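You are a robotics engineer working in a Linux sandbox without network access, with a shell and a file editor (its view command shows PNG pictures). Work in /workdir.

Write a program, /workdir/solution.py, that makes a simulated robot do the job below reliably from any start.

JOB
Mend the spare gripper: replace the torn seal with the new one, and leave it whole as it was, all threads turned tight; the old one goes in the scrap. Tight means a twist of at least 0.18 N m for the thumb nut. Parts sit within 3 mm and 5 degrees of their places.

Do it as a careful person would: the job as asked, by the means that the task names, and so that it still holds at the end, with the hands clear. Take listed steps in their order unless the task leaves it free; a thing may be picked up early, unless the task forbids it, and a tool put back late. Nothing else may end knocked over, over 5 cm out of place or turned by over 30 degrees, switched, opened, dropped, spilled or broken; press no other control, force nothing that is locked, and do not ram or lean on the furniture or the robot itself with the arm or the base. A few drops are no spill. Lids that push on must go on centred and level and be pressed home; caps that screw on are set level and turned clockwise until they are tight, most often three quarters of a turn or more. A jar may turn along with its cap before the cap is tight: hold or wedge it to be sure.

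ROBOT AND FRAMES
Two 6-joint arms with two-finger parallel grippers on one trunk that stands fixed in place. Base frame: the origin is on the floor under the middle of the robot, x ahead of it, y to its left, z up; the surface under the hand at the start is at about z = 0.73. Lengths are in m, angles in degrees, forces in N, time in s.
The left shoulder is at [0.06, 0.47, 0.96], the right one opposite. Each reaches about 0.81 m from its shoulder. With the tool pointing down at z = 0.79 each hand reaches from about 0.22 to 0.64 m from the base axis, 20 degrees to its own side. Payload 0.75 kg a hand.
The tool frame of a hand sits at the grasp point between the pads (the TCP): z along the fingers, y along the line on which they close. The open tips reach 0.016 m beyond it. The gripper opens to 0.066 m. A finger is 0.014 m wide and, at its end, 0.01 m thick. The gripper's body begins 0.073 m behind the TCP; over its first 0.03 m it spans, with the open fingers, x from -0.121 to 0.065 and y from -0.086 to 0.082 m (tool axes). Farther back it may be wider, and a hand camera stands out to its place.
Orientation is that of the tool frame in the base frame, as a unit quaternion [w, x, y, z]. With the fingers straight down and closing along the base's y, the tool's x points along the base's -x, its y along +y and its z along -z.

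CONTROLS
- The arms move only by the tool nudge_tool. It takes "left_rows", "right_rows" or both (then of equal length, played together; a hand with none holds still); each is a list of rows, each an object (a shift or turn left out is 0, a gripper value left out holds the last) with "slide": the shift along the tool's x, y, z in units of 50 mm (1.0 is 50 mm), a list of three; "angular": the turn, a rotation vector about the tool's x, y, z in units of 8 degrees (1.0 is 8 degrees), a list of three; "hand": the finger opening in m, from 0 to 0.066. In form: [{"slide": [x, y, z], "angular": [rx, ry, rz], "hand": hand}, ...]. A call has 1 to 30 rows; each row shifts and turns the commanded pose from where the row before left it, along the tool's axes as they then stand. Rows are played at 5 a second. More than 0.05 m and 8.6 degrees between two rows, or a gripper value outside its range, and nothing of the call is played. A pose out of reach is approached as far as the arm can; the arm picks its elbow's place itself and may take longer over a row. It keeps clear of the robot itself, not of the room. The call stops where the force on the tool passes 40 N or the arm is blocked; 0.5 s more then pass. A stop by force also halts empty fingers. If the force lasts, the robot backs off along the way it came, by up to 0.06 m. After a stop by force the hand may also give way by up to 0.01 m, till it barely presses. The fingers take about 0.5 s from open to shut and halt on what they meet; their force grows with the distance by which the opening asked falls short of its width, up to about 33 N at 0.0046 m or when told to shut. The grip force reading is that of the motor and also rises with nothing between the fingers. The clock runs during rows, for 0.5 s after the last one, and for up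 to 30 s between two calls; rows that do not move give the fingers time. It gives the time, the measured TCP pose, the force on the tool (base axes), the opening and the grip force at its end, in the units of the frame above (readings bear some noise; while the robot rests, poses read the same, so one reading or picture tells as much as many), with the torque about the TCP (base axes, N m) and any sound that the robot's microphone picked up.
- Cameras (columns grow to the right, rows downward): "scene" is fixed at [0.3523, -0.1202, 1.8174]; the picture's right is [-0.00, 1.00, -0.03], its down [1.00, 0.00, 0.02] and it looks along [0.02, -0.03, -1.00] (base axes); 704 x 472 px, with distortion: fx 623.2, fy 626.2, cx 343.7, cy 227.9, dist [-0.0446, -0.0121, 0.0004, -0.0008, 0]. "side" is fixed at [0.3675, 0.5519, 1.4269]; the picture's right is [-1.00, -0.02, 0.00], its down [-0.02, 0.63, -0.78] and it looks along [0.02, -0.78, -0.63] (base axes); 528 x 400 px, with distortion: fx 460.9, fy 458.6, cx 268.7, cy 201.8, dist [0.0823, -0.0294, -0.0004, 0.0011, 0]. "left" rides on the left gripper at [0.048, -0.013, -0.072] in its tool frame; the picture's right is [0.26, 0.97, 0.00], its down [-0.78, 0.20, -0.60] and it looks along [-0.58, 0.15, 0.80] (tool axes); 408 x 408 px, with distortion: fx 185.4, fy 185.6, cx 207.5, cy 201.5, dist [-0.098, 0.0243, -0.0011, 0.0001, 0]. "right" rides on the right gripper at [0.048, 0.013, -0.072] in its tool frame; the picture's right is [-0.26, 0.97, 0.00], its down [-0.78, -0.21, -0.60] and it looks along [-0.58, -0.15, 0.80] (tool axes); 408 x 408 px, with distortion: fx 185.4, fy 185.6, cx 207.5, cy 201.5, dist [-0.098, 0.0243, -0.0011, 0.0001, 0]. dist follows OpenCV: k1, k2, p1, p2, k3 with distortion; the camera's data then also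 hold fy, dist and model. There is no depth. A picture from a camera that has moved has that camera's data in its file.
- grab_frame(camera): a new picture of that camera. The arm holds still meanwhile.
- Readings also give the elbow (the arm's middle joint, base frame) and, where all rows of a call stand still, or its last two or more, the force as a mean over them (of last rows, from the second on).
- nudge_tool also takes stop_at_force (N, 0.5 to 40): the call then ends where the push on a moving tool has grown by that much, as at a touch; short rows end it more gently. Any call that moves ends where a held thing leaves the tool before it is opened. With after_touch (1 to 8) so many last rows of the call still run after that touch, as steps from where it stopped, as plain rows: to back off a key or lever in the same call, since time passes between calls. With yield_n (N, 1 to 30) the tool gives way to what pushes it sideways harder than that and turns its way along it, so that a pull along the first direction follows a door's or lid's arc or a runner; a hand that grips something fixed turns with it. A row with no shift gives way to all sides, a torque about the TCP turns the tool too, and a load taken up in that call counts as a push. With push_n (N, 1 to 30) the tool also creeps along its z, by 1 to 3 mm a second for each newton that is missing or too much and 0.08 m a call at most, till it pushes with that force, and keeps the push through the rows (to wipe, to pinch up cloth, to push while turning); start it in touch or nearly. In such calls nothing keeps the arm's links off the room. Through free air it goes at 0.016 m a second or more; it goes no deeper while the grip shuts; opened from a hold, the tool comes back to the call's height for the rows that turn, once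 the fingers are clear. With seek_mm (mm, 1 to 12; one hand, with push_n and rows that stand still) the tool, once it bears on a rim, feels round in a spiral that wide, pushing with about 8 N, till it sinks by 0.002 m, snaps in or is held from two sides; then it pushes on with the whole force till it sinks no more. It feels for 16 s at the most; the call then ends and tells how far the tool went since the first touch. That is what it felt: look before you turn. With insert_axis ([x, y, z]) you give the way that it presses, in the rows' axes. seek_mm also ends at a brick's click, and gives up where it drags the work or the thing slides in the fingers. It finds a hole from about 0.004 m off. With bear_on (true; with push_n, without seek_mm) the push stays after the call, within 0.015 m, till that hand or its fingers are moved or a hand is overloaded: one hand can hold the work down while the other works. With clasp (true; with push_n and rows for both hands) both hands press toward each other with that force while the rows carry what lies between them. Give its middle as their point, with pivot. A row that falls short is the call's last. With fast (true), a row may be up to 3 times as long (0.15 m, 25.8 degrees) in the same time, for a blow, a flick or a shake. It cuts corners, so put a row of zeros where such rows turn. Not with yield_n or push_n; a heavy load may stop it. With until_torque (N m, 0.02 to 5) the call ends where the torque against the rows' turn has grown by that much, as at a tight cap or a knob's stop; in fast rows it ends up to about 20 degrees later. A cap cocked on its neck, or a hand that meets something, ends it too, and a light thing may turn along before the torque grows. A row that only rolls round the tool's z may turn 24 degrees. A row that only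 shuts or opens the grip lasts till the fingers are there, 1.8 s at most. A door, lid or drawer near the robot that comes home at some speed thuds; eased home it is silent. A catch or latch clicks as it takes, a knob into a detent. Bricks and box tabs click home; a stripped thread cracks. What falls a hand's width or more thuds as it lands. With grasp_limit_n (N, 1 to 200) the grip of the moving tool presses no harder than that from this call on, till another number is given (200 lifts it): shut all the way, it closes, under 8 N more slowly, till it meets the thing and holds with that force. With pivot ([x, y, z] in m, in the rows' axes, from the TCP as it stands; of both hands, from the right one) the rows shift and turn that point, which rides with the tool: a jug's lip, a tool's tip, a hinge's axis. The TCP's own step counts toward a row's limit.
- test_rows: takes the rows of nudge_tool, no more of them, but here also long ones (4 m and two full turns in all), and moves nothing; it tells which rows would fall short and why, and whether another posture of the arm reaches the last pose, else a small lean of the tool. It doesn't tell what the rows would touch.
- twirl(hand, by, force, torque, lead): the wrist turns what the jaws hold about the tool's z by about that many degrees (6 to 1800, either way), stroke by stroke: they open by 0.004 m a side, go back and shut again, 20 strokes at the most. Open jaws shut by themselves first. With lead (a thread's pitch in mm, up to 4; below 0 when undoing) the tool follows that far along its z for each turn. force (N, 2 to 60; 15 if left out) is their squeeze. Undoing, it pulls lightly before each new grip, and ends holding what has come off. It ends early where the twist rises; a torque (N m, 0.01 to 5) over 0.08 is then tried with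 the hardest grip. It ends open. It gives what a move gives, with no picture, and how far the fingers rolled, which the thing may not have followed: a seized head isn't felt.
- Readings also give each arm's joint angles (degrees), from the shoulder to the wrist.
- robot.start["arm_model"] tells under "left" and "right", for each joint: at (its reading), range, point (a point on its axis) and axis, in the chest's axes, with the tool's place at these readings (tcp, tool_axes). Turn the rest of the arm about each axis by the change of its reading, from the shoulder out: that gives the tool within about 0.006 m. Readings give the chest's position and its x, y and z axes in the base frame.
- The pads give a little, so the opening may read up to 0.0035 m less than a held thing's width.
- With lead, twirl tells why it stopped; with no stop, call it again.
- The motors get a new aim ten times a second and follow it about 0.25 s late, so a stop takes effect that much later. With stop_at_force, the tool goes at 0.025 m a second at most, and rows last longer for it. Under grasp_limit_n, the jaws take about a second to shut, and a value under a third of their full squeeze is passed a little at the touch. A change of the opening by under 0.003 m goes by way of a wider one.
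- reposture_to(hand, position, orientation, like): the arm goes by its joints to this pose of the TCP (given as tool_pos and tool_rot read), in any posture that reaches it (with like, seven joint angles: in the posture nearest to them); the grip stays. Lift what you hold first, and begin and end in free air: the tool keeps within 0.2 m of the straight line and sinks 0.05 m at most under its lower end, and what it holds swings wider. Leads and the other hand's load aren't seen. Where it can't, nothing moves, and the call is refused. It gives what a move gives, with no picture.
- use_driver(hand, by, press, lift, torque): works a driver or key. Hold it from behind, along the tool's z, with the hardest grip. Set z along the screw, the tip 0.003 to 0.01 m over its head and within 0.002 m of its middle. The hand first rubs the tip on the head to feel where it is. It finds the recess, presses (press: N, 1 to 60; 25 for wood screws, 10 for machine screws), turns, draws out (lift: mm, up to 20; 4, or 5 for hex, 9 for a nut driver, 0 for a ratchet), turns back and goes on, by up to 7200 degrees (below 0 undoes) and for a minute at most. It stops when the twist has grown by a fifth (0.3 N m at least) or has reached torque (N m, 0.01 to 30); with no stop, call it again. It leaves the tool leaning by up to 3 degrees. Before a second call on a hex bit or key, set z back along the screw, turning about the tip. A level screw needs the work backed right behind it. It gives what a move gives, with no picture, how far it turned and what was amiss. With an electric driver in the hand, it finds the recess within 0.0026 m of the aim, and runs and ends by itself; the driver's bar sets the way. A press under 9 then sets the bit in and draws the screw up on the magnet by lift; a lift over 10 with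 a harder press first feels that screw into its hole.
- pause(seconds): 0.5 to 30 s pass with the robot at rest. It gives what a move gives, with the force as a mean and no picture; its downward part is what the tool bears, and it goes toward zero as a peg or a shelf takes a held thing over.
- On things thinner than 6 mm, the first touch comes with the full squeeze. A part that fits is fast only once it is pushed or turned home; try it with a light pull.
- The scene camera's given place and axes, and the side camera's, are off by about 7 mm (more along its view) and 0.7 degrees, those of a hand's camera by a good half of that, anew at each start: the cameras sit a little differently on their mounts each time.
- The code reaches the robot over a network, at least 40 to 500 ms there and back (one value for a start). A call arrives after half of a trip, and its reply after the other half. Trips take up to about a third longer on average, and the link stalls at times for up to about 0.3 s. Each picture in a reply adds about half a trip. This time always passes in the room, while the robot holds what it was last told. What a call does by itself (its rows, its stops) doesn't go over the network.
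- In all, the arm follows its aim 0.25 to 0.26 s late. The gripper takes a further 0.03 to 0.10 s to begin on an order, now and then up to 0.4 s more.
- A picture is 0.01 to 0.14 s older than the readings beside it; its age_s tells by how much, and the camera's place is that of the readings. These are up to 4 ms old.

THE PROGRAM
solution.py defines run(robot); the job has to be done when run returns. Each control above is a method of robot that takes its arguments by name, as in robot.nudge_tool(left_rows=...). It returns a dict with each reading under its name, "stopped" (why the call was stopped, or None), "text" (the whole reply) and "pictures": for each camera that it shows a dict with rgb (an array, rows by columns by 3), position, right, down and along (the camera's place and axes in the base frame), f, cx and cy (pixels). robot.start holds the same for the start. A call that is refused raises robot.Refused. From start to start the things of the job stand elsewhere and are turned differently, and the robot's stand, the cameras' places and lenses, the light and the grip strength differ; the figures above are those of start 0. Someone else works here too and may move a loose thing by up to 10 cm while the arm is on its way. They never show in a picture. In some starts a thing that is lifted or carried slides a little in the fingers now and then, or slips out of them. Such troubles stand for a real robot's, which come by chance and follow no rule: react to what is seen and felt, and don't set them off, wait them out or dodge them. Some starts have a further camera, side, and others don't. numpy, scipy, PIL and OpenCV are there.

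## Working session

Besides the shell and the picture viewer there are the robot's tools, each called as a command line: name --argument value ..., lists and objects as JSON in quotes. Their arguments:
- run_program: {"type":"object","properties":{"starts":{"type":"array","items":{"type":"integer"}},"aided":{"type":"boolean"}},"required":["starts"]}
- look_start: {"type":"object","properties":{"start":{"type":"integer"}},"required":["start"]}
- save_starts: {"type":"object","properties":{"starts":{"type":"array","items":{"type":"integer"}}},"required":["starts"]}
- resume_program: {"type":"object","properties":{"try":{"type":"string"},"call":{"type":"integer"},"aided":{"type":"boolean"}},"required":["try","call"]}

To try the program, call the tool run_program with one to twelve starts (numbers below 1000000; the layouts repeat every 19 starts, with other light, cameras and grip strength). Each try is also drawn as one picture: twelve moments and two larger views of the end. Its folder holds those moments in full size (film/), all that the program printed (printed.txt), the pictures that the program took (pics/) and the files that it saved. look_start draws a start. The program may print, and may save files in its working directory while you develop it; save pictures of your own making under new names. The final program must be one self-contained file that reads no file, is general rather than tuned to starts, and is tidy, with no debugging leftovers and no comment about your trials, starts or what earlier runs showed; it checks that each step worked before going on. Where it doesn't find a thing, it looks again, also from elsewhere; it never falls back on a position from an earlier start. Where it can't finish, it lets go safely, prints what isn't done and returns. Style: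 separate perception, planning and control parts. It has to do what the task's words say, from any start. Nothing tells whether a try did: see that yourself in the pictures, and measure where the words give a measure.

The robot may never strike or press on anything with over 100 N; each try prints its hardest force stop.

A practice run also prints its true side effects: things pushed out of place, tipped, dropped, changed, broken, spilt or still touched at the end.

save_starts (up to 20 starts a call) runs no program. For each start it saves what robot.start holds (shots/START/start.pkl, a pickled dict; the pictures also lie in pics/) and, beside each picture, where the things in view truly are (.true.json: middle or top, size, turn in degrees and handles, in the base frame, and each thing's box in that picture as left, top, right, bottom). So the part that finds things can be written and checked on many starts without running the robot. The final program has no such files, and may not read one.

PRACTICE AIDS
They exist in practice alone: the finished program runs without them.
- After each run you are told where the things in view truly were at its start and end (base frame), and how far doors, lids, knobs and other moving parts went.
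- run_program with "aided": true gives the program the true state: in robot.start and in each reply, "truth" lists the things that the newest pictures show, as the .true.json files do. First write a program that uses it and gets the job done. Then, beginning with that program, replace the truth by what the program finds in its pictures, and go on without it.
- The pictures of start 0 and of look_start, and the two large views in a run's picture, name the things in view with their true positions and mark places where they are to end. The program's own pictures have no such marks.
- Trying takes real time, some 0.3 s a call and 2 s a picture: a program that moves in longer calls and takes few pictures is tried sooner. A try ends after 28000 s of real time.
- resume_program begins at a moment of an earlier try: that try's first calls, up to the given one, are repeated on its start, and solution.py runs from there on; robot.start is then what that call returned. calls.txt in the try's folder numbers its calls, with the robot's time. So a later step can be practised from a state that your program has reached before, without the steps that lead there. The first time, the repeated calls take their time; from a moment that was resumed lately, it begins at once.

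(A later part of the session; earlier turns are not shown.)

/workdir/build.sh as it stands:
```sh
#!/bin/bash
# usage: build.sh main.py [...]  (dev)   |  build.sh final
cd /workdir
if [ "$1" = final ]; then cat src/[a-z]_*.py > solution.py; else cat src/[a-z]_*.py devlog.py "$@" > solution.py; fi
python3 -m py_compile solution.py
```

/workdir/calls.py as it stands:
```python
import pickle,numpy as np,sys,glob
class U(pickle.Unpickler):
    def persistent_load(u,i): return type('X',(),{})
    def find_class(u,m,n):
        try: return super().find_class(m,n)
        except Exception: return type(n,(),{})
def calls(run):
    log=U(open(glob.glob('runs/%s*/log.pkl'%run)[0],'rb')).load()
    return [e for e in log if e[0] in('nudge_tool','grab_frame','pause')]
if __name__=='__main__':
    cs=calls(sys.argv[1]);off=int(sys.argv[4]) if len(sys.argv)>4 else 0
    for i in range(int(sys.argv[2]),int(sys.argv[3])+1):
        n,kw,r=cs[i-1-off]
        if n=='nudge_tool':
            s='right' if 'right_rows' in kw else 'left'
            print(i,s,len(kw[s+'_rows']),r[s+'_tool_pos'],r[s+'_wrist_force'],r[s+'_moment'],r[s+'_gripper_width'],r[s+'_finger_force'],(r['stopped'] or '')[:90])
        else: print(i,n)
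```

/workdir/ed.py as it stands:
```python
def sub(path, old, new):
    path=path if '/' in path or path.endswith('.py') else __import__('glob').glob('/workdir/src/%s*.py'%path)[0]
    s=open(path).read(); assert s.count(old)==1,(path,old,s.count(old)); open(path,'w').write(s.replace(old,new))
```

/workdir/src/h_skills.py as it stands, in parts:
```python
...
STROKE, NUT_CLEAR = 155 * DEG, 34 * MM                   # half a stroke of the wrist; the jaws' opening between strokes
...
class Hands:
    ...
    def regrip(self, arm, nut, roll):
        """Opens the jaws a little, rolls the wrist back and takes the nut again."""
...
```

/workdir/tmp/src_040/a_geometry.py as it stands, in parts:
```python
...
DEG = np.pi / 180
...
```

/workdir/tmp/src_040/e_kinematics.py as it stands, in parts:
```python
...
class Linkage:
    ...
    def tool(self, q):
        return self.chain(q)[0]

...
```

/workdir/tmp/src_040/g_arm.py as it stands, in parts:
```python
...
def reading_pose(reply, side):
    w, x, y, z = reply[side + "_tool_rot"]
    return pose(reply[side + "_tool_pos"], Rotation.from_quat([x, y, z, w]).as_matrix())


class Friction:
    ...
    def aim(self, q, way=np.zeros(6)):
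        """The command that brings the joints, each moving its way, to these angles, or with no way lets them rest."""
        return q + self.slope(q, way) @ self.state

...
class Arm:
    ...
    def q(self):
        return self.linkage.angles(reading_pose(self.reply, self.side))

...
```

```bash
cd /workdir && cat > e24.py <<'EOF'
from ed import sub
sub('g_arm','''            self.command = reading_pose(self.reply, self.side) if stopped else command
''','''            if stopped:                                  # the robot then holds the arm about where it stands
                command = self.linkage.tool(0.2 * self.q + 0.8 * self.friction.aim(self.q))
            self.command = command
''')
sub('h_skills','''        idle, bound = [], False
        for count in range(50):
            if not count or bound or arm.q[5] > STROKE - 15 * DEG:
                self.regrip(arm, nut, -STROKE)
            before, (angle, rate) = arm.q[5], (45, 3) if bound else (200, 8)
''','''        idle, bound, tight = [], -np.inf, False
        for count in range(50):
            if not count or tight or arm.q[5] > STROKE - 15 * DEG:
                self.regrip(arm, nut, -STROKE)
            before, again = arm.q[5], nut.turned - bound < 50 * DEG
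            angle, rate = (60, 3) if again else (200, 8)
''')
sub('h_skills','''            if tight and bound:
''','''            if tight and again:
''')
sub('h_skills','''            bound = tight
''','''            bound = nut.turned if tight else bound
''')
EOF
python3 e24.py && ./build.sh && grep -n "def screw_down" -A22 src/h_skills.py; cat runs/041_start107/printed.txt | head -40
```

```text
247:    def screw_down(self, arm, nut):
248-        """Turns a nut on till it is tight and stays so under a new grip, since jaws that rub somewhere feel like a
249-        tight nut too. One that binds too soon is turned back, to be started anew."""
250-        idle, bound, tight = [], -np.inf, False
251-        for count in range(50):
252-            if not count or tight or arm.q[5] > STROKE - 15 * DEG:
253-                self.regrip(arm, nut, -STROKE)
254-            before, again = arm.q[5], nut.turned - bound < 50 * DEG
255-            angle, rate = (60, 3) if again else (200, 8)
256-            stopped = arm.roll(min(STROKE - before, angle * DEG), rate * DEG, until_torque=SNUG)
257-            nut.turned += arm.q[5] - before
258-            if not stopped:
259-                idle.append(arm.twist)
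260-            tight = stopped and self.draws_tight(arm, np.clip(np.median(idle), 0.03, 0.1) if idle else 0.1)
261-            if tight and again:
262-                if nut.turned < 0.7 * NUT_THREAD:
263-                    arm.glide((self.unscrew(arm, nut), GENTLE), free=False)
264-                return
265-            bound = nut.turned if tight else bound
266-        raise Trouble("a thumb nut does not get tight")
267-
268-    @staticmethod
269-    def draws_tight(arm, friction):
trying again: the cover plate is not where it was
trying again: the cover plate cannot be pushed that way
trying again: there is no way to take the cover plate
trying again: there is no way to take the cover plate
trying again: the cover plate is not where it was
trying again: there is no way to take the cover plate
trying again: there is no way to take the cover plate
trying again: there is no way to take the cover plate
trying again: there is no way to take the cover plate
trying again: there is no way to take the cover plate
trying again: there is no way to take the cover plate
trying again: there is no way to take the cover plate
trying again: there is no way to take the cover plate
trying again: there is no way to take the cover plate
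trying again: there is no way to take the cover plate
trying again: there is no way to take the cover plate
trying again: there is no way to take the cover plate
trying again: there is no way to take the cover plate
stopped: the cover plate could not be brought to the seat
not done: cover plate to the seat
not done: thumb nut to the seat
not done: thumb nut to the seat
not done: finger to the seat
not done: finger to the seat
```

run_program --starts '[116,16,25,120,3,136,137,126]' --aided true

```text
start 116: the program ran to its end; ended at 976 s after 387 calls; force stops 0; side effects: none; picture: runs/042_start116/film.png
truly, at the start (base frame, m): seal middle [0.375, 0.037, 0.749], turned -87.0 degrees; cover plate middle [0.364, -0.18, 0.856], turned -90.0 degrees; thumb nut middle [0.364, -0.117, 0.869], turned -90.0 degrees; gripper finger middle [0.364, -0.157, 0.901], turned -90.0 degrees; thumb nut middle [0.364, -0.243, 0.869], turned -90.0 degrees; gripper finger middle [0.364, -0.203, 0.901], turned 90.0 degrees; torn seal middle [0.364, -0.18, 0.847], turned -90.0 degrees; scrap top [0.454, -0.45, 0.733], turned -90.0 degrees; seal block middle [0.375, 0.037, 0.737], turned -87.0 degrees; scrap tray middle [0.454, -0.45, 0.745], turned -90.0 degrees; leaflet middle [0.654, -0.135, 0.863], turned -85.0 degrees
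truly, at the end (base frame, m): seal middle [0.365, -0.18, 0.847], turned -90.0 degrees; cover plate middle [0.365, -0.179, 0.856], turned -90.0 degrees; thumb nut middle [0.364, -0.117, 0.869], turned -112.0 degrees; gripper finger middle [0.364, -0.157, 0.901], turned -90.0 degrees; thumb nut middle [0.364, -0.243, 0.869], turned -124.0 degrees; gripper finger middle [0.364, -0.203, 0.901], turned 90.0 degrees; torn seal middle [0.46, -0.453, 0.739], turned -91.0 degrees; scrap top [0.464, -0.45, 0.733], turned -90.0 degrees; scrap tray middle [0.464, -0.45, 0.745], turned -90.0 degrees

start 16: the program ran to its end; ended at 1120 s after 432 calls; force stops 0; side effects: none; picture: runs/042_start16/film.png
truly, at the start (base frame, m): seal middle [0.509, 0.111, 0.749], turned -89.0 degrees; cover plate middle [0.414, -0.13, 0.856], turned -90.0 degrees; thumb nut middle [0.414, -0.067, 0.869], turned -90.0 degrees; gripper finger middle [0.414, -0.107, 0.901], turned -90.0 degrees; thumb nut middle [0.414, -0.193, 0.869], turned -90.0 degrees; gripper finger middle [0.414, -0.153, 0.901], turned 90.0 degrees; torn seal middle [0.414, -0.13, 0.847], turned -90.0 degrees; scrap top [0.504, -0.4, 0.733], turned -90.0 degrees; seal block middle [0.509, 0.111, 0.737], turned -89.0 degrees; scrap tray middle [0.504, -0.4, 0.745], turned -90.0 degrees; leaflet middle [0.716, -0.101, 0.863], turned -87.0 degrees
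truly, at the end (base frame, m): seal middle [0.414, -0.131, 0.847], turned -90.0 degrees; cover plate middle [0.415, -0.129, 0.856], turned -90.0 degrees; thumb nut middle [0.414, -0.067, 0.869], turned -102.0 degrees; gripper finger middle [0.414, -0.107, 0.901], turned -90.0 degrees; thumb nut middle [0.414, -0.193, 0.869], turned -74.0 degrees; gripper finger middle [0.414, -0.153, 0.901], turned 90.0 degrees; torn seal middle [0.507, -0.4, 0.739], turned -90.0 degrees; scrap top [0.509, -0.4, 0.733], turned -90.0 degrees; garnish board middle [0.349, 0.445, 0.803], turned 0.0 degrees; board block middle [0.349, 0.49, 0.743], turned -90.0 degrees; beaker middle [0.514, 0.445, 0.771], turned 90.0 degrees; scrap tray middle [0.509, -0.4, 0.745], turned -90.0 degrees; beaker middle [0.514, 0.545, 0.771], turned 90.0 degrees; seal block middle [0.508, 0.111, 0.737], turned -89.0 degrees
trying again: the new seal lies otherwise than planned

start 25: the program ran to its end; ended at 944 s after 415 calls; force stops 0; side effects: none; picture: runs/042_start25/film.png
truly, at the start (base frame, m): seal middle [0.378, 0.046, 0.749], turned -55.0 degrees; cover plate middle [0.414, -0.13, 0.856], turned -90.0 degrees; thumb nut middle [0.414, -0.067, 0.869], turned -90.0 degrees; gripper finger middle [0.414, -0.107, 0.901], turned -90.0 degrees; thumb nut middle [0.414, -0.193, 0.869], turned -90.0 degrees; gripper finger middle [0.414, -0.153, 0.901], turned 90.0 degrees; torn seal middle [0.414, -0.13, 0.847], turned -90.0 degrees; scrap top [0.504, -0.4, 0.733], turned -90.0 degrees; garnish board middle [0.349, 0.535, 0.803], turned 0.0 degrees; garnish board middle [0.349, 0.49, 0.803], turned 0.0 degrees; beaker middle [0.514, 0.545, 0.771], turned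 90.0 degrees; garnish board middle [0.349, 0.445, 0.803], turned 0.0 degrees; board block middle [0.349, 0.49, 0.743], turned -90.0 degrees; beaker middle [0.514, 0.445, 0.771], turned 90.0 degrees; leaflet middle [0.713, 0.79, 0.863], turned -90.0 degrees; cup peg middle [0.324, 1.014, 0.795], turned -90.0 degrees
truly, at the end (base frame, m): seal middle [0.414, -0.129, 0.847], turned 90.0 degrees; cover plate middle [0.414, -0.129, 0.856], turned -90.0 degrees; thumb nut middle [0.414, -0.067, 0.869], turned -114.0 degrees; gripper finger middle [0.414, -0.107, 0.901], turned -89.0 degrees; thumb nut middle [0.414, -0.193, 0.869], turned -45.0 degrees; gripper finger middle [0.414, -0.153, 0.901], turned 90.0 degrees; torn seal middle [0.506, -0.399, 0.739], turned -90.0 degrees; scrap top [0.511, -0.4, 0.733], turned -90.0 degrees; garnish board middle [0.349, 0.445, 0.803], turned 0.0 degrees; garnish board middle [0.349, 0.49, 0.803], turned 0.0 degrees; garnish board middle [0.349, 0.535, 0.803], turned 0.0 degrees; board block middle [0.349, 0.49, 0.743], turned -90.0 degrees; beaker middle [0.514, 0.445, 0.771], turned 90.0 degrees; scrap tray middle [0.511, -0.4, 0.745], turned -90.0 degrees; beaker middle [0.514, 0.545, 0.771], turned 90.0 degrees; seal block middle [0.378, 0.045, 0.737], turned -55.0 degrees
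trying again: the new seal lies otherwise than planned

start 120: the program ran to its end; ended at 980 s after 427 calls; force stops 0; side effects: none; picture: runs/042_start120/film.png
truly, at the start (base frame, m): seal middle [0.378, 0.046, 0.749], turned -55.0 degrees; cover plate middle [0.414, -0.13, 0.856], turned -90.0 degrees; thumb nut middle [0.414, -0.067, 0.869], turned -90.0 degrees; gripper finger middle [0.414, -0.107, 0.901], turned -90.0 degrees; thumb nut middle [0.414, -0.193, 0.869], turned -90.0 degrees; gripper finger middle [0.414, -0.153, 0.901], turned 90.0 degrees; torn seal middle [0.414, -0.13, 0.847], turned -90.0 degrees; scrap top [0.504, -0.4, 0.733], turned -90.0 degrees; seal block middle [0.378, 0.046, 0.737], turned -55.0 degrees
truly, at the end (base frame, m): seal middle [0.413, -0.13, 0.847], turned 90.0 degrees; cover plate middle [0.415, -0.131, 0.856], turned -90.0 degrees; thumb nut middle [0.414, -0.067, 0.869], turned -166.0 degrees; gripper finger middle [0.414, -0.107, 0.901], turned -89.0 degrees; thumb nut middle [0.414, -0.193, 0.869], turned -61.0 degrees; gripper finger middle [0.414, -0.153, 0.901], turned 90.0 degrees; torn seal middle [0.505, -0.399, 0.739], turned -90.0 degrees; scrap top [0.505, -0.4, 0.733], turned -90.0 degrees; garnish board middle [0.349, 0.445, 0.803], turned 0.0 degrees; garnish board middle [0.349, 0.49, 0.803], turned 0.0 degrees; board block middle [0.349, 0.49, 0.743], turned -90.0 degrees; beaker middle [0.514, 0.445, 0.771], turned 90.0 degrees; scrap tray middle [0.505, -0.4, 0.745], turned -90.0 degrees; seal block middle [0.378, 0.045, 0.737], turned -55.0 degrees
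trying again: the new seal lies otherwise than planned

start 3: the program ran to its end; ended at 893 s after 392 calls; force stops 2, the hardest at 40 N; side effects: none; picture: runs/042_start3/film.png
truly, at the start (base frame, m): seal middle [0.303, 0.013, 0.749], turned -54.0 degrees; cover plate middle [0.364, -0.18, 0.856], turned -90.0 degrees; thumb nut middle [0.364, -0.117, 0.869], turned -90.0 degrees; gripper finger middle [0.364, -0.157, 0.901], turned -90.0 degrees; thumb nut middle [0.364, -0.243, 0.869], turned -90.0 degrees; gripper finger middle [0.364, -0.203, 0.901], turned 90.0 degrees; torn seal middle [0.364, -0.18, 0.847], turned -90.0 degrees; scrap top [0.454, -0.45, 0.733], turned -90.0 degrees; garnish board middle [0.299, 0.485, 0.803], turned 0.0 degrees; garnish board middle [0.299, 0.44, 0.803], turned 0.0 degrees; garnish board middle [0.299, 0.395, 0.803], turned 0.0 degrees; beaker middle [0.464, 0.495, 0.771], turned 90.0 degrees; beaker middle [0.464, 0.395, 0.771], turned 90.0 degrees; board block middle [0.299, 0.44, 0.743], turned -90.0 degrees; scrap tray middle [0.454, -0.45, 0.745], turned -90.0 degrees; leaflet middle [0.663, 0.74, 0.863], turned -90.0 degrees
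truly, at the end (base frame, m): seal middle [0.364, -0.18, 0.847], turned -90.0 degrees; cover plate middle [0.364, -0.18, 0.856], turned 90.0 degrees; thumb nut middle [0.364, -0.117, 0.869], turned -96.0 degrees; gripper finger middle [0.364, -0.157, 0.901], turned -89.0 degrees; thumb nut middle [0.364, -0.243, 0.869], turned -96.0 degrees; gripper finger middle [0.364, -0.203, 0.901], turned 91.0 degrees; torn seal middle [0.457, -0.449, 0.739], turned -89.0 degrees; scrap top [0.45, -0.45, 0.733], turned -90.0 degrees; garnish board middle [0.299, 0.395, 0.803], turned 0.0 degrees; garnish board middle [0.299, 0.44, 0.803], turned 0.0 degrees; garnish board middle [0.299, 0.485, 0.803], turned 0.0 degrees; board block middle [0.299, 0.44, 0.743], turned -90.0 degrees; beaker middle [0.464, 0.395, 0.771], turned 90.0 degrees; beaker middle [0.464, 0.495, 0.771], turned 90.0 degrees; scrap tray middle [0.45, -0.45, 0.745], turned -90.0 degrees

start 136: the program ran to its end; ended at 1204 s after 454 calls; force stops 1, the hardest at 40 N; side effects: none; picture: runs/042_start136/film.png
truly, at the start (base frame, m): seal middle [0.303, 0.013, 0.749], turned -54.0 degrees; cover plate middle [0.364, -0.18, 0.856], turned -90.0 degrees; thumb nut middle [0.364, -0.117, 0.869], turned -90.0 degrees; gripper finger middle [0.364, -0.157, 0.901], turned -90.0 degrees; thumb nut middle [0.364, -0.243, 0.869], turned -90.0 degrees; gripper finger middle [0.364, -0.203, 0.901], turned 90.0 degrees; torn seal middle [0.364, -0.18, 0.847], turned -90.0 degrees; scrap top [0.454, -0.45, 0.733], turned -90.0 degrees; seal block middle [0.303, 0.013, 0.737], turned -54.0 degrees; scrap tray middle [0.454, -0.45, 0.745], turned -90.0 degrees; leaflet middle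 [0.646, -0.166, 0.863], turned -95.0 degrees
truly, at the end (base frame, m): seal middle [0.365, -0.179, 0.847], turned -90.0 degrees; cover plate middle [0.365, -0.18, 0.856], turned -90.0 degrees; thumb nut middle [0.364, -0.117, 0.869], turned -98.0 degrees; gripper finger middle [0.364, -0.157, 0.901], turned -89.0 degrees; thumb nut middle [0.364, -0.243, 0.869], turned -94.0 degrees; gripper finger middle [0.364, -0.203, 0.901], turned 91.0 degrees; torn seal middle [0.461, -0.45, 0.739], turned -91.0 degrees; scrap top [0.462, -0.45, 0.733], turned -90.0 degrees; scrap tray middle [0.462, -0.45, 0.745], turned -90.0 degrees

start 137: the program ran to its end; ended at 1221 s after 462 calls; force stops 0; side effects: none; picture: runs/042_start137/film.png
truly, at the start (base frame, m): seal middle [0.396, 0.103, 0.749], turned -78.0 degrees; cover plate middle [0.414, -0.13, 0.856], turned -90.0 degrees; thumb nut middle [0.414, -0.067, 0.869], turned -90.0 degrees; gripper finger middle [0.414, -0.107, 0.901], turned -90.0 degrees; thumb nut middle [0.414, -0.193, 0.869], turned -90.0 degrees; gripper finger middle [0.414, -0.153, 0.901], turned 90.0 degrees; torn seal middle [0.414, -0.13, 0.847], turned -90.0 degrees; scrap top [0.504, -0.4, 0.733], turned -90.0 degrees; seal block middle [0.396, 0.103, 0.737], turned -78.0 degrees; leaflet middle [0.675, -0.042, 0.863], turned -86.0 degrees; scrap tray middle [0.504, -0.4, 0.745], turned -90.0 degrees; garnish board middle [0.349, 0.445, 0.803], turned 0.0 degrees
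truly, at the end (base frame, m): seal middle [0.413, -0.131, 0.847], turned -90.0 degrees; cover plate middle [0.415, -0.129, 0.856], turned -90.0 degrees; thumb nut middle [0.414, -0.067, 0.869], turned -113.0 degrees; gripper finger middle [0.414, -0.107, 0.901], turned -89.0 degrees; thumb nut middle [0.414, -0.193, 0.869], turned -73.0 degrees; gripper finger middle [0.414, -0.153, 0.901], turned 90.0 degrees; torn seal middle [0.505, -0.399, 0.739], turned -90.0 degrees; scrap top [0.5, -0.4, 0.733], turned -90.0 degrees; scrap tray middle [0.5, -0.4, 0.745], turned -90.0 degrees; seal block middle [0.395, 0.103, 0.737], turned -78.0 degrees
trying again: the thumb nut does not go on
trying again: the thumb nut slipped out of the jaws
trying again: the thumb nut is not where it was

start 126: the program ran to its end; ended at 962 s after 403 calls; force stops 0; side effects: none; picture: runs/042_start126/film.png
truly, at the start (base frame, m): seal middle [0.354, 0.119, 0.749], turned -78.0 degrees; cover plate middle [0.364, -0.13, 0.856], turned -90.0 degrees; thumb nut middle [0.364, -0.067, 0.869], turned -90.0 degrees; gripper finger middle [0.364, -0.107, 0.901], turned -90.0 degrees; thumb nut middle [0.364, -0.193, 0.869], turned -90.0 degrees; gripper finger middle [0.364, -0.153, 0.901], turned 90.0 degrees; torn seal middle [0.364, -0.13, 0.847], turned -90.0 degrees; scrap top [0.454, -0.4, 0.733], turned -90.0 degrees; seal block middle [0.354, 0.119, 0.737], turned -78.0 degrees; scrap tray middle [0.454, -0.4, 0.745], turned -90.0 degrees; leaflet middle [0.645, -0.199, 0.863], turned -87.0 degrees
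truly, at the end (base frame, m): seal middle [0.365, -0.129, 0.847], turned -90.0 degrees; cover plate middle [0.364, -0.13, 0.856], turned -90.0 degrees; thumb nut middle [0.364, -0.067, 0.869], turned -114.0 degrees; gripper finger middle [0.364, -0.107, 0.901], turned -90.0 degrees; thumb nut middle [0.364, -0.193, 0.869], turned -115.0 degrees; gripper finger middle [0.364, -0.153, 0.901], turned 90.0 degrees; torn seal middle [0.463, -0.4, 0.739], turned -90.0 degrees; scrap top [0.463, -0.399, 0.733], turned -90.0 degrees; beaker middle [0.464, 0.445, 0.771], turned 90.0 degrees; board block middle [0.299, 0.49, 0.743], turned -90.0 degrees; scrap tray middle [0.463, -0.399, 0.745], turned -90.0 degrees; seal block middle [0.353, 0.119, 0.737], turned -77.0 degrees; leaflet middle [0.645, -0.199, 0.863], turned -87.0 degrees
```

```bash
cd /workdir; python3 t40.py | grep "^042"; for d in runs/042_*; do echo $d; grep -n "  ! " $d/dev.txt | grep -v "torque\|None" | head -8; done
```

```text
042_start116 228 z 0.875->0.869 tilt 0 d yaw  -25 wrist 6.14 tw 0.39 7
042_start116 302 z 0.875->0.869 tilt 0 d yaw  -26 wrist 6.11 tw 0.41 6
042_start120 252 z 0.875->0.869 tilt 0 d yaw  -79 wrist 6.31 tw 0.37 8
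042_start120 342 z 0.875->0.869 tilt 0 d yaw  -29 wrist 6.13 tw 0.39 9
042_start126 243 z 0.875->0.869 tilt 0 d yaw  -27 wrist 6.06 tw 0.45 8
042_start126 317 z 0.875->0.869 tilt 0 d yaw  -29 wrist 6.12 tw 0.43 9
042_start136 266 z 0.875->0.869 tilt 0 d yaw  -20 wrist 6.16 tw 0.38 12
042_start136 366 z 0.875->0.869 tilt 0 d yaw  -27 wrist 6.14 tw 0.43 7
042_start137 263 z 0.875->0.869 tilt 0 d yaw  -11 wrist 6.11 tw 0.38 8
042_start137 364 z 0.875->0.869 tilt 0 d yaw  -25 wrist 6.08 tw 0.38 10
042_start16  248 z 0.875->0.869 tilt 0 d yaw  -20 wrist 6.20 tw 0.36 14
042_start16  337 z 0.875->0.869 tilt 0 d yaw  -26 wrist 6.20 tw 0.42 8
042_start25  243 z 0.875->0.869 tilt 0 d yaw  -39 wrist 6.11 tw 0.45 8
042_start25  322 z 0.875->0.869 tilt 0 d yaw  -24 wrist 6.22 tw 0.37 16
042_start3   233 z 0.875->0.869 tilt 0 d yaw  -20 wrist 6.07 tw 0.37 10
042_start3   312 z 0.875->0.869 tilt 0 d yaw  -23 wrist 6.04 tw 0.37 4
runs/042_start116
runs/042_start120
runs/042_start126
runs/042_start136
runs/042_start137
runs/042_start16
runs/042_start25
runs/042_start3
```

```bash
cd /workdir && grep -h "  ! " runs/042_start3/dev.txt | cut -c1-200 | sort -k4 | awk '{$2="";print}' | cut -c1-180 | grep -i "force\|N " | head; grep -h "  ! " runs/042_start136/dev.txt | cut -c1-200 | grep -i "force\|N " | head; grep -n ">>>" runs/042_start137/dev.txt
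```

```text
213  ! stopped in row 1 (right hand): the force on the tool passed its limit at 40 N (the readings are from after the stop); the commanded pose is now the measured one None
294  ! stopped in row 1 (right hand): the force on the tool passed its limit at 40 N (the readings are from after the stop); the commanded pose is now the measured one None
271  ! stopped in row 3 (right hand): the torque grew by the amount asked; the commanded pose is now the measured one None
279  ! stopped in row 3 (right hand): the torque grew by the amount asked; the commanded pose is now the measured one None
347  ! stopped in row 3 (right hand): the torque grew by the amount asked; the commanded pose is now the measured one None
353  ! stopped in row 3 (right hand): the torque grew by the amount asked; the commanded pose is now the measured one None
 305  822   ! stopped in row 3 (right hand): the torque grew by the amount asked; the commanded pose is now the measured one None
 314  834   ! stopped in row 3 (right hand): the torque grew by the amount asked; the commanded pose is now the measured one None
 319  839   ! stopped in row 3 (right hand): the torque grew by the amount asked; the commanded pose is now the measured one None
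 333  864   ! stopped in row 1 (right hand): the force on the tool passed its limit at 40 N (the readings are from after the stop); the commanded pose is now the measured one None
 402 1079   ! stopped in row 5 (right hand): the torque grew by the amount asked; the commanded pose is now the measured one None
 411 1090   ! stopped in row 3 (right hand): the torque grew by the amount asked; the commanded pose is now the measured one None
201: 249  644 >>> trying again: the thumb nut does not go on
203: 251  648 >>> trying again: the thumb nut slipped out of the jaws
252: 317  823 >>> trying again: the thumb nut is not where it was
```

```bash
cd /workdir && awk '$1>=205 && $1<=222' runs/042_start3/dev.txt | cut -c1-190; echo; awk '$1>=286 && $1<=300' runs/042_start3/dev.txt | cut -c1-190; echo;  awk '$1>=325 && $1<=340' runs/042_start136/dev.txt | cut -c1-190
```

```text
 205  459   grip 65.6 tool (365.6 -175.6 139.6 yaw 90 lean 1) part  F [-0.1  0.   1.4] w 65.9
 207  462   stand p26 right True m0.91/n412 innov [0.1 -0.1 -0.3 | -0.2 -0.3 -0.0] 0.0s
 207  462   locate p26 cover plate (364.2 -177.0 122.2 yaw -0 tilt 0) m0.86/n310 [-0.0 0.2 -0.2 | 0.0 0.0 0.0] true-bel [-0.16 -2.96 -0.67] tilt 0
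 207  462 CHECKPOINT 08
 207  462 BRING thumb nut seat
 207  462  plan right final cost 0.06 from (340.6 -491.8 0.3 yaw 0 tilt 0) tool (340.6 -491.8 18.3 yaw 45 lean 0) to (364.2 -114.2 137.5 yaw -165 tilt 0) tool (364.2 -114.2 155.5 yaw 105 lea
 208  466   went right (341.0 -491.2 62.5 yaw 45 lean 0) miss [0.39 0.6  0.15] F [ 2.4 -0.1 -1.4]
 209  466   search p27 scrap tray () (456.0 -446.0 1.7 yaw -0 tilt 0) m0.99/n95 m0.98/n94 m0.66/n83 true-bel [-5.95 -3.97 -1.7 ] tilt 0 0.2s
 209  466   locate p27 thumb nut (341.3 -490.3 0.3 yaw 0 tilt 0) m0.92/n53 m0.59/n72 [0.7 1.5 0.0 | 0.0 0.0 -0.1] true-bel [-2.27 -4.67 -0.32] tilt 0
 211  470   settle True 1 miss [-0.7 0.8 0.0 | -0.1 -0.2 0.1]
 213  473   ! stopped in row 1 (right hand): the force on the tool passed its limit at 40 N (the readings are from after the stop); the commanded pose is now the measured one None
 214  475   sink -1.5 tool (344.1 -490.6 21.0 yaw 45 lean 1) part  F [ 1.8  0.4 -1.5] w 34.9
 215  476   grip 0.0 tool (343.8 -491.1 20.9 yaw 45 lean 1) part  F [-0.1 -0.1 -0.4] w 24.0
 216  482   went right (361.5 -112.6 186.4 yaw 105 lean 0) miss [-2.38  0.49  1.05] F [-2.7 -2.9 -1.9]
 217  482   hold p28 True m1.00/n42 [-0.2 0.5 3.9 | 0.0 0.0 0.0] true-bel [-1.17 -1.84 -1.81] tilt 1
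 217  482   stand p28 right True m0.90/n177 innov [-0.3 0.3 0.2 | -0.2 -0.0 0.1] 0.0s
 219  486   settle True 1 miss [0.1 -0.1 -0.9 | -0.4 0.2 -0.1]
 220  488   sink 6.6 tool (364.0 -113.0 157.3 yaw 105 lean 1) part (364.6 -114.7 140.8 yaw -165 tilt 1) F [ 0.6 -0.6 -2.1] w 24.0
 221  494   stir 2.9 tool (364.5 -112.7 155.1 yaw 105 lean 1) part (365.1 -114.5 138.6 yaw -165 tilt 1) F [2.6 2.6 3.6] w 23.7
 221  494   let go (365.1 -114.5 138.6 yaw -165 tilt 1) F [2.6 2.6 3.6]
 222  495   grip 34.5 tool (363.7 -112.5 155.4 yaw 105 lean 1) part  F [ 1.4  1.6 -0.1] w 34.8

 288  648   stand p31 right True m0.77/n501 innov [0.1 0.5 -0.3 | -0.1 0.3 0.1] 0.0s
 288  648 CHECKPOINT 09
 288  648 BRING thumb nut seat
 288  648  plan right final cost 0.05 from (345.5 -418.1 0.4 yaw 0 tilt 0) tool (345.5 -418.1 18.4 yaw 150 lean 0) to (363.8 -240.3 137.6 yaw -90 tilt 0) tool (363.8 -240.3 155.6 yaw 180 lea
 289  652   went right (347.9 -416.7 62.3 yaw 151 lean 0) miss [ 2.4   1.4  -0.16] F [ 1.9  0.6 -1.7]
 290  652   search p32 scrap tray () None m1.00/n49 m0.98/n46 m0.98/n41  0.1s
 290  652   locate p32 thumb nut (346.0 -416.7 0.4 yaw 0 tilt 0) m0.83/n54 m0.55/n73 [0.5 1.4 0.0 | 0.0 0.0 -0.0] true-bel [-0.98 -3.31 -0.44] tilt 0
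 293  658   settle True 1 miss [-0.3 -1.6 0.9 | -0.2 -0.8 0.4]
 294  659   ! stopped in row 1 (right hand): the force on the tool passed its limit at 40 N (the readings are from after the stop); the commanded pose is now the measured one None
 295  661   sink -1.5 tool (347.4 -418.8 20.9 yaw 150 lean 1) part  F [ 1.7  0.  -1.7] w 40.2
 296  662   grip 0.0 tool (346.1 -418.7 20.8 yaw 150 lean 1) part  F [-1.1  0.5 -0.4] w 24.0
 297  667   went right (366.4 -241.2 183.8 yaw 179 lean 1) miss [ 1.42 -0.92 -1.44] F [ 0.3  0.4 -1.2]
 298  667   hold p33 True m0.98/n42 [0.1 0.9 4.0 | 0.0 0.0 0.0] true-bel [-0.11 -2.66 -2.52] tilt 1
 298  667   stand p33 right True m0.81/n493 innov [-0.1 0.3 -0.8 | -0.1 0.1 0.1] 0.1s
 300  671   settle True 1 miss [0.4 -0.3 -0.9 | -0.3 -0.1 -0.1]

 325  847   stand p39 right True m0.76/n536 innov [-0.8 0.5 -0.2 | -0.3 0.3 0.2] 0.1s
 325  847 CHECKPOINT 09
 325  847 BRING thumb nut seat
 325  847  plan right final cost 0.06 from (344.6 -419.9 -2.7 yaw 0 tilt 0) tool (344.6 -419.9 15.3 yaw 120 lean 0) to (366.8 -237.2 134.5 yaw -120 tilt 0) tool (366.8 -237.2 152.5 yaw 150 l
 326  852   went right (354.0 -420.4 60.1 yaw 122 lean 0) miss [ 9.47 -0.47  0.82] F [ 0.3  0.2 -1.4]
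 327  852   search p40 scrap tray () None m0.88/n40 m0.83/n46 m0.76/n42  0.1s
 327  852   locate p40 thumb nut (344.3 -420.0 -2.7 yaw 0 tilt 0) m0.85/n54 m0.53/n73 [-0.3 -0.1 0.0 | 0.0 0.0 -0.2] true-bel [-3.27 -5.04  2.72] tilt 0
 329  857   settle True 1 miss [0.0 -0.1 -0.4 | -0.1 0.2 0.2]
 332  863   settle False 2 miss [-0.4 -0.7 1.9 | 0.2 -0.4 0.1]
 333  864   ! stopped in row 1 (right hand): the force on the tool passed its limit at 40 N (the readings are from after the stop); the commanded pose is now the measured one None
 334  866   sink -1.5 tool (344.2 -421.6 19.6 yaw 120 lean 1) part  F [-0.9 -0.8 -0.3] w 41.5
 335  868   grip 0.0 tool (344.1 -421.9 19.7 yaw 120 lean 1) part  F [-1.3  0.6 -1.6] w 24.2
 336  872   went right (368.1 -239.2 181.0 yaw 150 lean 1) miss [-0.19 -1.17 -3.15] F [-2.9 -1.1 -1.8]
 337  872   hold p41 True m0.98/n41 [-0.1 0.4 4.1 | 0.0 0.0 0.0] true-bel [-0.91 -5.39  1.27] tilt 1
 337  872   stand p41 right True m0.65/n333 innov [0.3 0.6 -0.9 | -0.1 0.2 -0.3] 0.1s
 339  878   sink 8.8 tool (368.5 -237.1 159.1 yaw 151 lean 0) part (367.4 -236.4 140.8 yaw -119 tilt 0) F [-2.8 -1.6  1.4] w 24.2
 340  884   stir 5.5 tool (369.4 -236.7 158.8 yaw 151 lean 0) part (368.3 -236.1 140.5 yaw -119 tilt 0) F [-0.8 -1.2  6.5] w 24.0
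```

```bash
cd /workdir && awk '$1>=215 && $1<=268' runs/042_start137/dev.txt | cut -c1-190
```

```text
 216  548   settle False 3 miss [-0.5 -0.8 -0.5 | -0.5 0.5 -0.0]
 217  550   sink 7.1 tool (410.2 -139.4 155.0 yaw 90 lean 1) part (409.9 -129.5 138.4 yaw -0 tilt 1) F [-1.7 -1.1 -3. ] w 55.6
 218  556   stir 3.0 tool (410.8 -139.3 150.3 yaw 91 lean 1) part (410.4 -129.5 133.7 yaw 0 tilt 1) F [-0.4  0.5 -3.8] w 55.6
 219  559   let go (411.8 -128.2 120.3 yaw -0 tilt 0) F [0.9 0.8 6.4]
 220  560   grip 65.6 tool (412.5 -137.9 134.8 yaw 90 lean 0) part  F [1.8 1.9 0.9] w 66.1
 222  563   stand p28 right True m0.89/n441 innov [-1.8 -1.0 0.5 | -0.2 -0.4 -0.0] 0.0s
 222  563   locate p28 cover plate (411.5 -128.4 119.5 yaw 0 tilt 0) m0.93/n337 [0.5 0.4 -0.1 | 0.0 0.0 -0.0] true-bel [ 3.54 -0.61  2.01] tilt 0
 222  563 CHECKPOINT 08
 222  563 BRING thumb nut seat
 222  563  plan right final cost 0.06 from (291.9 -207.5 -2.5 yaw -0 tilt 0) tool (291.9 -207.5 15.5 yaw -30 lean 0) to (410.9 -65.8 134.7 yaw 60 tilt 0) tool (410.9 -65.8 152.7 yaw -30 lean
 223  569   went right (291.4 -208.1 59.8 yaw -30 lean 0) miss [-0.42 -0.65  0.23] F [-1.9 -2.3 -0.6]
 224  569   locate p29 thumb nut (293.4 -207.2 -2.5 yaw 0 tilt 0) m0.96/n52 m0.58/n72 [1.5 0.3 0.0 | 0.0 0.0 0.0] true-bel [3.63 1.18 2.45] tilt 0
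 227  576   grip 0.0 tool (293.1 -207.6 15.7 yaw -30 lean 0) part  F [-0.6 -1.4  0.5] w 24.6
 228  581   went right (410.5 -67.1 178.1 yaw -30 lean 0) miss [-0.38 -1.28 -2.13] F [-3.6 -4.4 -2.9]
 229  581   hold p30 True m1.00/n47 [-0.0 1.2 4.1 | 0.0 0.0 -0.0] true-bel [ 3.56 -0.51 -0.06] tilt 0
 229  581   stand p30 right True m0.73/n246 innov [1.8 -0.1 1.0 | 0.3 0.4 -0.0] 0.1s
 231  586   settle True 1 miss [0.2 0.2 1.3 | -0.0 0.4 -0.0]
 232  588   sink 8.7 tool (412.0 -67.0 152.3 yaw -30 lean 1) part (410.8 -66.4 138.3 yaw 60 tilt 1) F [-0.1 -0.4 -1.7] w 24.6
 233  594   stir 2.9 tool (412.1 -66.8 152.3 yaw -30 lean 1) part (410.8 -66.3 138.2 yaw 60 tilt 1) F [2.1 2.7 3.6] w 24.6
 234  600   stir 3.8 tool (412.2 -66.9 152.1 yaw -30 lean 1) part (410.8 -66.3 138.1 yaw 60 tilt 1) F [-0.2 -0.7  2.1] w 24.6
 235  603   went right (411.8 -66.3 174.9 yaw -30 lean 0) miss [ 0.62  0.53 -1.59] F [3.3 4.3 0.7]
 236  603   hold p31 True m1.00/n47 [0.1 0.0 -1.0 | 0.0 0.0 -0.0] true-bel [ 3.24 -0.39 -1.79] tilt 2
 236  603   stand p31 right True m0.78/n237 innov [0.3 0.1 0.5 | 0.2 0.1 -0.0] 0.0s
 238  608   settle True 1 miss [0.2 0.5 -1.6 | 0.2 0.2 -0.2]
 239  610   sink 5.9 tool (412.1 -66.9 153.8 yaw -30 lean 0) part (410.9 -66.2 138.7 yaw 60 tilt 0) F [3.5 4.6 1.6] w 24.5
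 240  616   stir 3.2 tool (412.1 -66.9 153.7 yaw -30 lean 0) part (410.9 -66.1 138.6 yaw 60 tilt 0) F [-0.5 -1.1 -1.8] w 24.5
 241  622   stir 4.0 tool (412.1 -66.8 153.5 yaw -30 lean 1) part (410.9 -66.1 138.4 yaw 60 tilt 1) F [1.5 1.1 1. ] w 24.5
 242  625   went right (411.2 -66.4 163.7 yaw -30 lean 1) miss [  0.11   0.54 -13.93] F [  3.1   4.  -17.7]
 243  625   hold p32 True m0.97/n37 [0.5 -0.6 -9.2 | 0.0 0.0 -0.0] true-bel [ 3.28 -1.2  -2.44] tilt 0
 243  625   stand p32 right True m0.84/n283 innov [0.5 0.3 0.1 | 0.1 0.2 -0.0] 0.1s
 246  630   settle False 3 miss [0.5 0.2 -4.5 | -0.7 0.7 0.2]
 247  633   sink 2.9 tool (411.4 -66.1 164.1 yaw -30 lean 1) part (410.8 -65.5 139.8 yaw 60 tilt 1) F [  0.7   0.6 -11.7] w 24.0
 248  639   stir 3.9 tool (411.5 -66.1 164.1 yaw -30 lean 1) part (410.8 -65.5 139.8 yaw 60 tilt 1) F [ 6.7  7.7 -4.9] w 24.0
 249  644   stir 5.0 tool (411.7 -65.9 164.3 yaw -30 lean 1) part (410.8 -65.4 140.0 yaw 60 tilt 1) F [ 6.2  7.8 -3.2] w 24.0
 249  644 >>> trying again: the thumb nut does not go on
 251  648   ! stopped in row 5 (right hand): the held thing left the tool; the commanded pose is now the measured one None
 251  648 >>> trying again: the thumb nut slipped out of the jaws
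 254  656   went right (410.8 -65.9 194.7 yaw 0 lean 1) miss [-1.38 -1.05 -3.65] F [-3.2 -3.2 -2.4]
 255  656   search p33 thumb nut (False,) (411.9 -66.7 135.6 yaw 0 tilt 0) m0.98/n53 m0.96/n53 m0.64/n72 true-bel [ 2.12 -0.34  1.43] tilt 0 1.5s
 255  656  plan right final cost 0.03 from (409.9 -66.3 135.6 yaw 0 tilt 0) tool (409.9 -66.3 153.6 yaw -90 lean 0) to (409.9 -66.3 135.6 yaw 0 tilt 0) tool (409.9 -66.3 153.6 yaw -90 lean 0
 256  663   went right (409.8 -65.8 196.9 yaw -90 lean 0) miss [-0.06  0.45 -0.72] F [ 0.4  0.7 -1.7]
 257  663   stand p34 right True m0.77/n497 innov [-1.7 0.2 0.4 | -0.2 -0.3 -0.1] 0.1s
 257  663   locate p34 thumb nut (409.8 -66.2 135.7 yaw 0 tilt 0) m0.94/n53 [-0.1 -0.1 0.0 | 0.0 0.0 -0.1] true-bel [ 4.2  -0.79  1.32] tilt 0
 262  675   grip 0.0 tool (409.6 -66.9 153.8 yaw -154 lean 0) part  F [ 0.9  1.4 -0.4] w 24.9
 263  681   roll 200 q5 45 twist 0.040 (411.8 -66.6 153.6 yaw 7 lean 0) F [ 5.7  5.4 -0.1] w 24.9
 264  684   roll 110 q5 155 twist 0.040 (410.3 -67.5 153.3 yaw -104 lean 0) F [2.3 1.5 0.1] w 24.9
 267  691   grip 0.0 tool (409.8 -66.8 153.8 yaw -154 lean 0) part  F [2.4 4.3 0.4] w 24.1
 268  697   roll 200 q5 44 twist 0.015 (411.3 -66.8 153.2 yaw 7 lean 0) F [1.8 3.2 0.4] w 23.8
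```

```bash
cd /workdir && cat src/c_models.py; for r in 039 041 042; do grep -h -B3 "force on the tool" runs/${r}_start*/dev.txt | cut -c1-150 | grep -v "^--" | grep -v "search\|stand p" | tail -30; done
```

```text
# ----------------------------------------------------------------------------
# Perception: what the things look like
# ----------------------------------------------------------------------------
# Every thing has its frame in the middle of its underside, with its length along y.

BODY_TOP, SEAL_THICK, PLATE_THICK = 112 * MM, 10 * MM, 9 * MM
PLATE_TOP = BODY_TOP + SEAL_THICK + PLATE_THICK
BODY_UNDER = 52.7 * MM
STUD_Y, STUD_RADIUS, STUD_TOP = 63 * MM, 2.9 * MM, 142.5 * MM
POST_Y, POST_HALF, POST_TOP = 24 * MM, 5.9 * MM, 148.8 * MM
NUT_RADIUS, NUT_HIGH, NUT_NECK, NUT_COLLAR, NUT_TRAVEL = 12.15 * MM, 16 * MM, 7 * MM, 4 * MM, 6.2 * MM
NUT_THREAD = 6.2 * 2 * np.pi
FINGER_SOCKET, FINGER_HIGH = 26.2 * MM, 78.5 * MM
BLOCK_HIGH, TRAY_FLOOR = 14 * MM, 3.5 * MM
TABLE = 0.73
TIP_REACH = 16 * MM
OPEN = 0.066


def jaws_shape(width):
    """The robot's own fingers in the tool's frame, with the edges that the hand's camera sees."""
    shape = Shape()
    for side in (1, -1):
        def at(x, y, z):
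            return mm(x, side * y, z) + (0, side * width / 2, 0)
        near, far, inner, back = at(8.6, 0, 15.6), at(-1.7, 0, 15.6), at(-23.1, 5.75, -45), at(14.3, 14.6, -15)
        facing = (0.5, 0, -1)
        shape.line(near, far, facing, facing, outward=(0, -side, 0), look=DARK, pitch=1 * MM)
        shape.line(far, inner, facing, facing, outward=(0, -side, 0), look=DARK, pitch=1.5 * MM)
        shape.line(near, back, facing, facing, outward=(1, 0, 0), look=DARK, pitch=1.5 * MM)
        shape.solid([near, far, inner, at(-28, 7, -60), at(18, 24, -33), at(20, 7, -60), at(22, 36, -50),
                     at(-20, 36, -50), at(22, 30, -68), at(-28, 30, -68)])
    return shape.done()


def finger_shape():
    shape = Shape()
    shape.block(mm(-12.9, -12), mm(12.9, 12), 0, FINGER_SOCKET)
    shape.block(mm(-10, -12.2), mm(10, 7.8), FINGER_SOCKET, FINGER_HIGH, top=(mm(-10, -12.2), mm(10, -4.2)), edges="ts")
    shape.block(mm(-8.6, -14.9), mm(8.6, -12.2), 50.2 * MM, 78.1 * MM, look=RED, outline_only=True, pitch=1.5 * MM)
    return shape.done()


def nut_shape():
    shape = Shape()
    for height, up in ((NUT_HIGH, 1), (NUT_COLLAR, -1)):
        shape.circle((0, 0, height), NUT_RADIUS, up, look=YELLOW, outline_only=True)
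    for height, up, bore in ((NUT_HIGH, 1, 3.1 * MM), (0, -1, 3.5 * MM)):
        shape.circle((0, 0, height), bore, up, hole=True, look=NAVY, count=12)
    for angle in np.arange(16) * np.pi / 8:
        ridge, before, after = (rot((0, 0, angle + part * np.pi / 16))[:, 0] for part in (0, -1, 1))
        shape.line(NUT_RADIUS * ridge + (0, 0, NUT_COLLAR), NUT_RADIUS * ridge + (0, 0, NUT_HIGH), before, after,
                   look=YELLOW, outline_only=True)
    shape.circle((0, 0, 0), NUT_NECK, -1, count=20)
    shape.cylinder((0, 0), NUT_RADIUS, NUT_COLLAR, NUT_HIGH)
    shape.cylinder((0, 0), NUT_NECK, 0, NUT_COLLAR)
    return shape.done()


def slab_shape(half, thick, look, hole_look):
    """A cover plate or a seal, with two slots and two holes."""
    shape = Shape()
    if look == ANY:
        shape.block(-half, half, 0, thick, edges="t")
    else:
        shape.block(-half, half, 0, thick, look=look, outline_only=True)
    for end in (1, -1):
        shape.opening((0, end * 26.95 * MM, thick), 7.7 * MM, 17.1 * MM, look=hole_look, pitch=1.5 * MM)
        shape.circle((0, end * STUD_Y, thick), 4.1 * MM, 1, hole=True, look=hole_look, count=20)
    return shape.done()


def stand_shape():
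    """The foot and the body of the spare gripper."""
    shape = Shape()
    shape.block(mm(-50.5, -70.5), mm(50.5, 70.5), 0, 5.4 * MM, edges="tb", look=NAVY, outline_only=True)
    shape.block(mm(-23.5, -74.6), mm(23.5, 74.6), BODY_UNDER, BODY_TOP - 2 * MM, outline_only=True)
    for end in (1, -1):
        post = np.array([0, end * POST_Y])
        shape.block(post - POST_HALF, post + POST_HALF, BODY_TOP, POST_TOP, edges="t", pitch=1.5 * MM)
        shape.circle((0, end * STUD_Y, STUD_TOP - 1.3 * MM), STUD_RADIUS, 1, outline_only=True, count=12)
        shape.cylinder((0, end * STUD_Y), STUD_RADIUS, BODY_TOP, STUD_TOP - 1.3 * MM)
        shape.solid(box(12 * MM, 11 * MM, 0, 5 * MM, (0, end * 82 * MM)))
    shape.cylinder((0, 0), 31 * MM, 5 * MM, 22 * MM)
    shape.cylinder((0, 0), 24 * MM, 22 * MM, 53 * MM)
    return shape.done()


def tray_shape():
    shape = Shape()
    shape.block(mm(-60, -105), mm(60, 105), 0, 30 * MM, edges="tb", look=RED, outline_only=True, pitch=4 * MM)
    return shape.done()


def is_blue(lab):
    return lab[..., 2] < -26


def is_olive(lab):
    return (lab[..., 2] > 11) & (lab[..., 1] < 0)


def is_brass(lab):
    """Brass, also where a highlight bleaches it."""
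    return ((lab[..., 2] > 15) & (np.abs(lab[..., 1] - 4) < 14)) | ((lab[..., 0] > 92) & (lab[..., 2] > 3))


def is_red(lab):
    return lab[..., 1] > 22


def is_pale(lab):
    return (np.hypot(lab[..., 1], lab[..., 2]) < 15) & (lab[..., 0] > 22)


class Kind:
    """A sort of thing: its shape, the colour that a share of some points on it shows, its symmetry and the ways in
    which it can lie."""

    def __init__(self, shape, colour, skin, symmetry, share=0.5, falls=(), leans=(), body=None):
        self.shape, self.colour, self.skin, self.symmetry, self.share = shape, colour, skin, symmetry, share
        self.body = body or shape.corners
        self.hull = np.concatenate(self.body)
        self.middle = (self.hull.min(0) + self.hull.max(0)) / 2
        self.radius = np.linalg.norm((self.hull - self.middle)[:, :2], axis=1).max()
        self.slab = self.radius > 0.05
        self.alike = [turn(z=2 * np.pi * k / symmetry) for k in range(symmetry)]
        self.rests = [self.resting(angles) for angles in [(0, 0), *falls]]
        self.leans = [self.resting(angles) for angles in leans]

    def resting(self, angles):
        """The pose that is turned so about x and y, has its middle over the origin and touches the ground."""
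        T = turn(*np.array(angles) * DEG)
        return shift(*-apply(T, self.middle)[:2], -apply(T, self.hull)[:, 2].min()) @ T

    def turned(self, rest):
        """The rest at each turn about the upright that looks different, in steps fine enough for a sweep."""
        period = 2 * np.pi / (self.symmetry if abs(rest[2, 2]) > 0.999 else 1)
        stride = min(15 * DEG, 9 * MM / np.linalg.norm(apply(rest, self.hull)[:, :2], axis=1).max())
        return [turn(z=yaw) @ rest for yaw in np.arange(-period / 2, period / 2, stride)]


SLAB_LEANS = [(14, 0), (28, 0), (45, 0), (62, 0), (0, 25), (0, 50), (0, 75), (12, 25), (12, -25)]
SLAB_SKIN = lattice(mm(-18, 18), mm(-66, -44, -22, 0, 22, 44, 66), [PLATE_THICK])
PLATE = Kind(slab_shape(mm(27.8, 77.7), PLATE_THICK, ANY, DARK), is_pale, SLAB_SKIN, 2, leans=SLAB_LEANS)
NEW_SEAL = Kind(slab_shape(mm(27, 77), SEAL_THICK, BLUE, YELLOW), is_blue, SLAB_SKIN, 2, leans=SLAB_LEANS)
TORN_SEAL = Kind(slab_shape(mm(27, 77), SEAL_THICK, YELLOW, ANY), is_olive, SLAB_SKIN, 2, leans=SLAB_LEANS)
NUT = Kind(nut_shape(), is_brass, lattice(mm(-6, 6), mm(-6, 6), mm(7, 13)), 24, falls=[(90, 0), (180, 0)],
           leans=[(155, 0), (25, 0)])
NUT_REVERSED = shift(z=NUT_HIGH + NUT_COLLAR) @ FLIP
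FINGER_SKIN = np.r_[lattice(mm(-10, 10), mm(-8, 0, 8), mm(7, 19)), lattice(mm(-6, 0, 6), mm(-9, -6), mm(77))]
FINGER = Kind(finger_shape(), is_pale, FINGER_SKIN, 1, share=0.15,
              falls=[(0, 90), (0, -90), (87, 0), (-107, 0)], leans=[(25, 0), (-25, 0), (0, 25), (0, -25)])
TRAY = Kind(tray_shape(), is_red, lattice(mm(-50, -25, 0, 25, 50), mm(*range(-90, 91, 30)), [TRAY_FLOOR]), 2,
            body=[box(1.5 * MM, 105 * MM, 0, 30 * MM, mm(x, 0)) for x in (-58.5, 58.5)] +
                 [box(60 * MM, 1.5 * MM, 0, 30 * MM, mm(0, y)) for y in (-103.5, 103.5)])
TRAY_BOTTOM = box(60 * MM, 105 * MM, 0, TRAY_FLOOR)
BLOCK = [box(17 * MM, 60 * MM, 0, BLOCK_HIGH)]
STAND = stand_shape()
 212  505  push right jaws (237.5 -262.5 -1.5 yaw -4 tilt 0) (243.5 -367.1 18.9 yaw -0 lean 20) (243.5 -328.1 18.9 yaw -0 lean 20) 3.0s
 213  512   went right (257.8 -367.7 60.1 yaw 0 lean 20) miss [-1.07 -0.6  -1.08] F [-2.3 -1.4  0.5]
 214  512   locate p28 cover plate (238.2 -263.1 -0.1 yaw -5 tilt 0) m1.00/n240 [0.7 -0.5 1.5 | 0.0 0.0 -0.2] true-bel [ 5.81  2.09 -0.45] tilt 0
 216  517   ! stopped in row 8 (right hand): the force on the tool passed its limit at 43 N (the readings are from after the stop); the commanded pose
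 327  852   locate p40 thumb nut (344.3 -420.0 -2.7 yaw 0 tilt 0) m0.85/n54 m0.53/n73 [-0.3 -0.1 0.0 | 0.0 0.0 -0.2] true-bel [-3.27 -5.04  2.72] tilt
 329  857   settle True 1 miss [0.0 -0.1 -0.4 | -0.1 0.2 0.2]
 332  863   settle False 2 miss [-0.4 -0.7 1.9 | 0.2 -0.4 0.1]
 333  864   ! stopped in row 1 (right hand): the force on the tool passed its limit at 40 N (the readings are from after the stop); the commanded pose
 209  466   locate p27 thumb nut (341.3 -490.3 0.3 yaw 0 tilt 0) m0.92/n53 m0.59/n72 [0.7 1.5 0.0 | 0.0 0.0 -0.1] true-bel [-2.27 -4.67 -0.32] tilt 0
 211  470   settle True 1 miss [-0.7 0.8 0.0 | -0.1 -0.2 0.1]
 213  473   ! stopped in row 1 (right hand): the force on the tool passed its limit at 40 N (the readings are from after the stop); the commanded pose
 290  652   locate p32 thumb nut (346.0 -416.7 0.4 yaw 0 tilt 0) m0.83/n54 m0.55/n73 [0.5 1.4 0.0 | 0.0 0.0 -0.0] true-bel [-0.98 -3.31 -0.44] tilt 0
 293  658   settle True 1 miss [-0.3 -1.6 0.9 | -0.2 -0.8 0.4]
 294  659   ! stopped in row 1 (right hand): the force on the tool passed its limit at 40 N (the readings are from after the stop); the commanded pose
```

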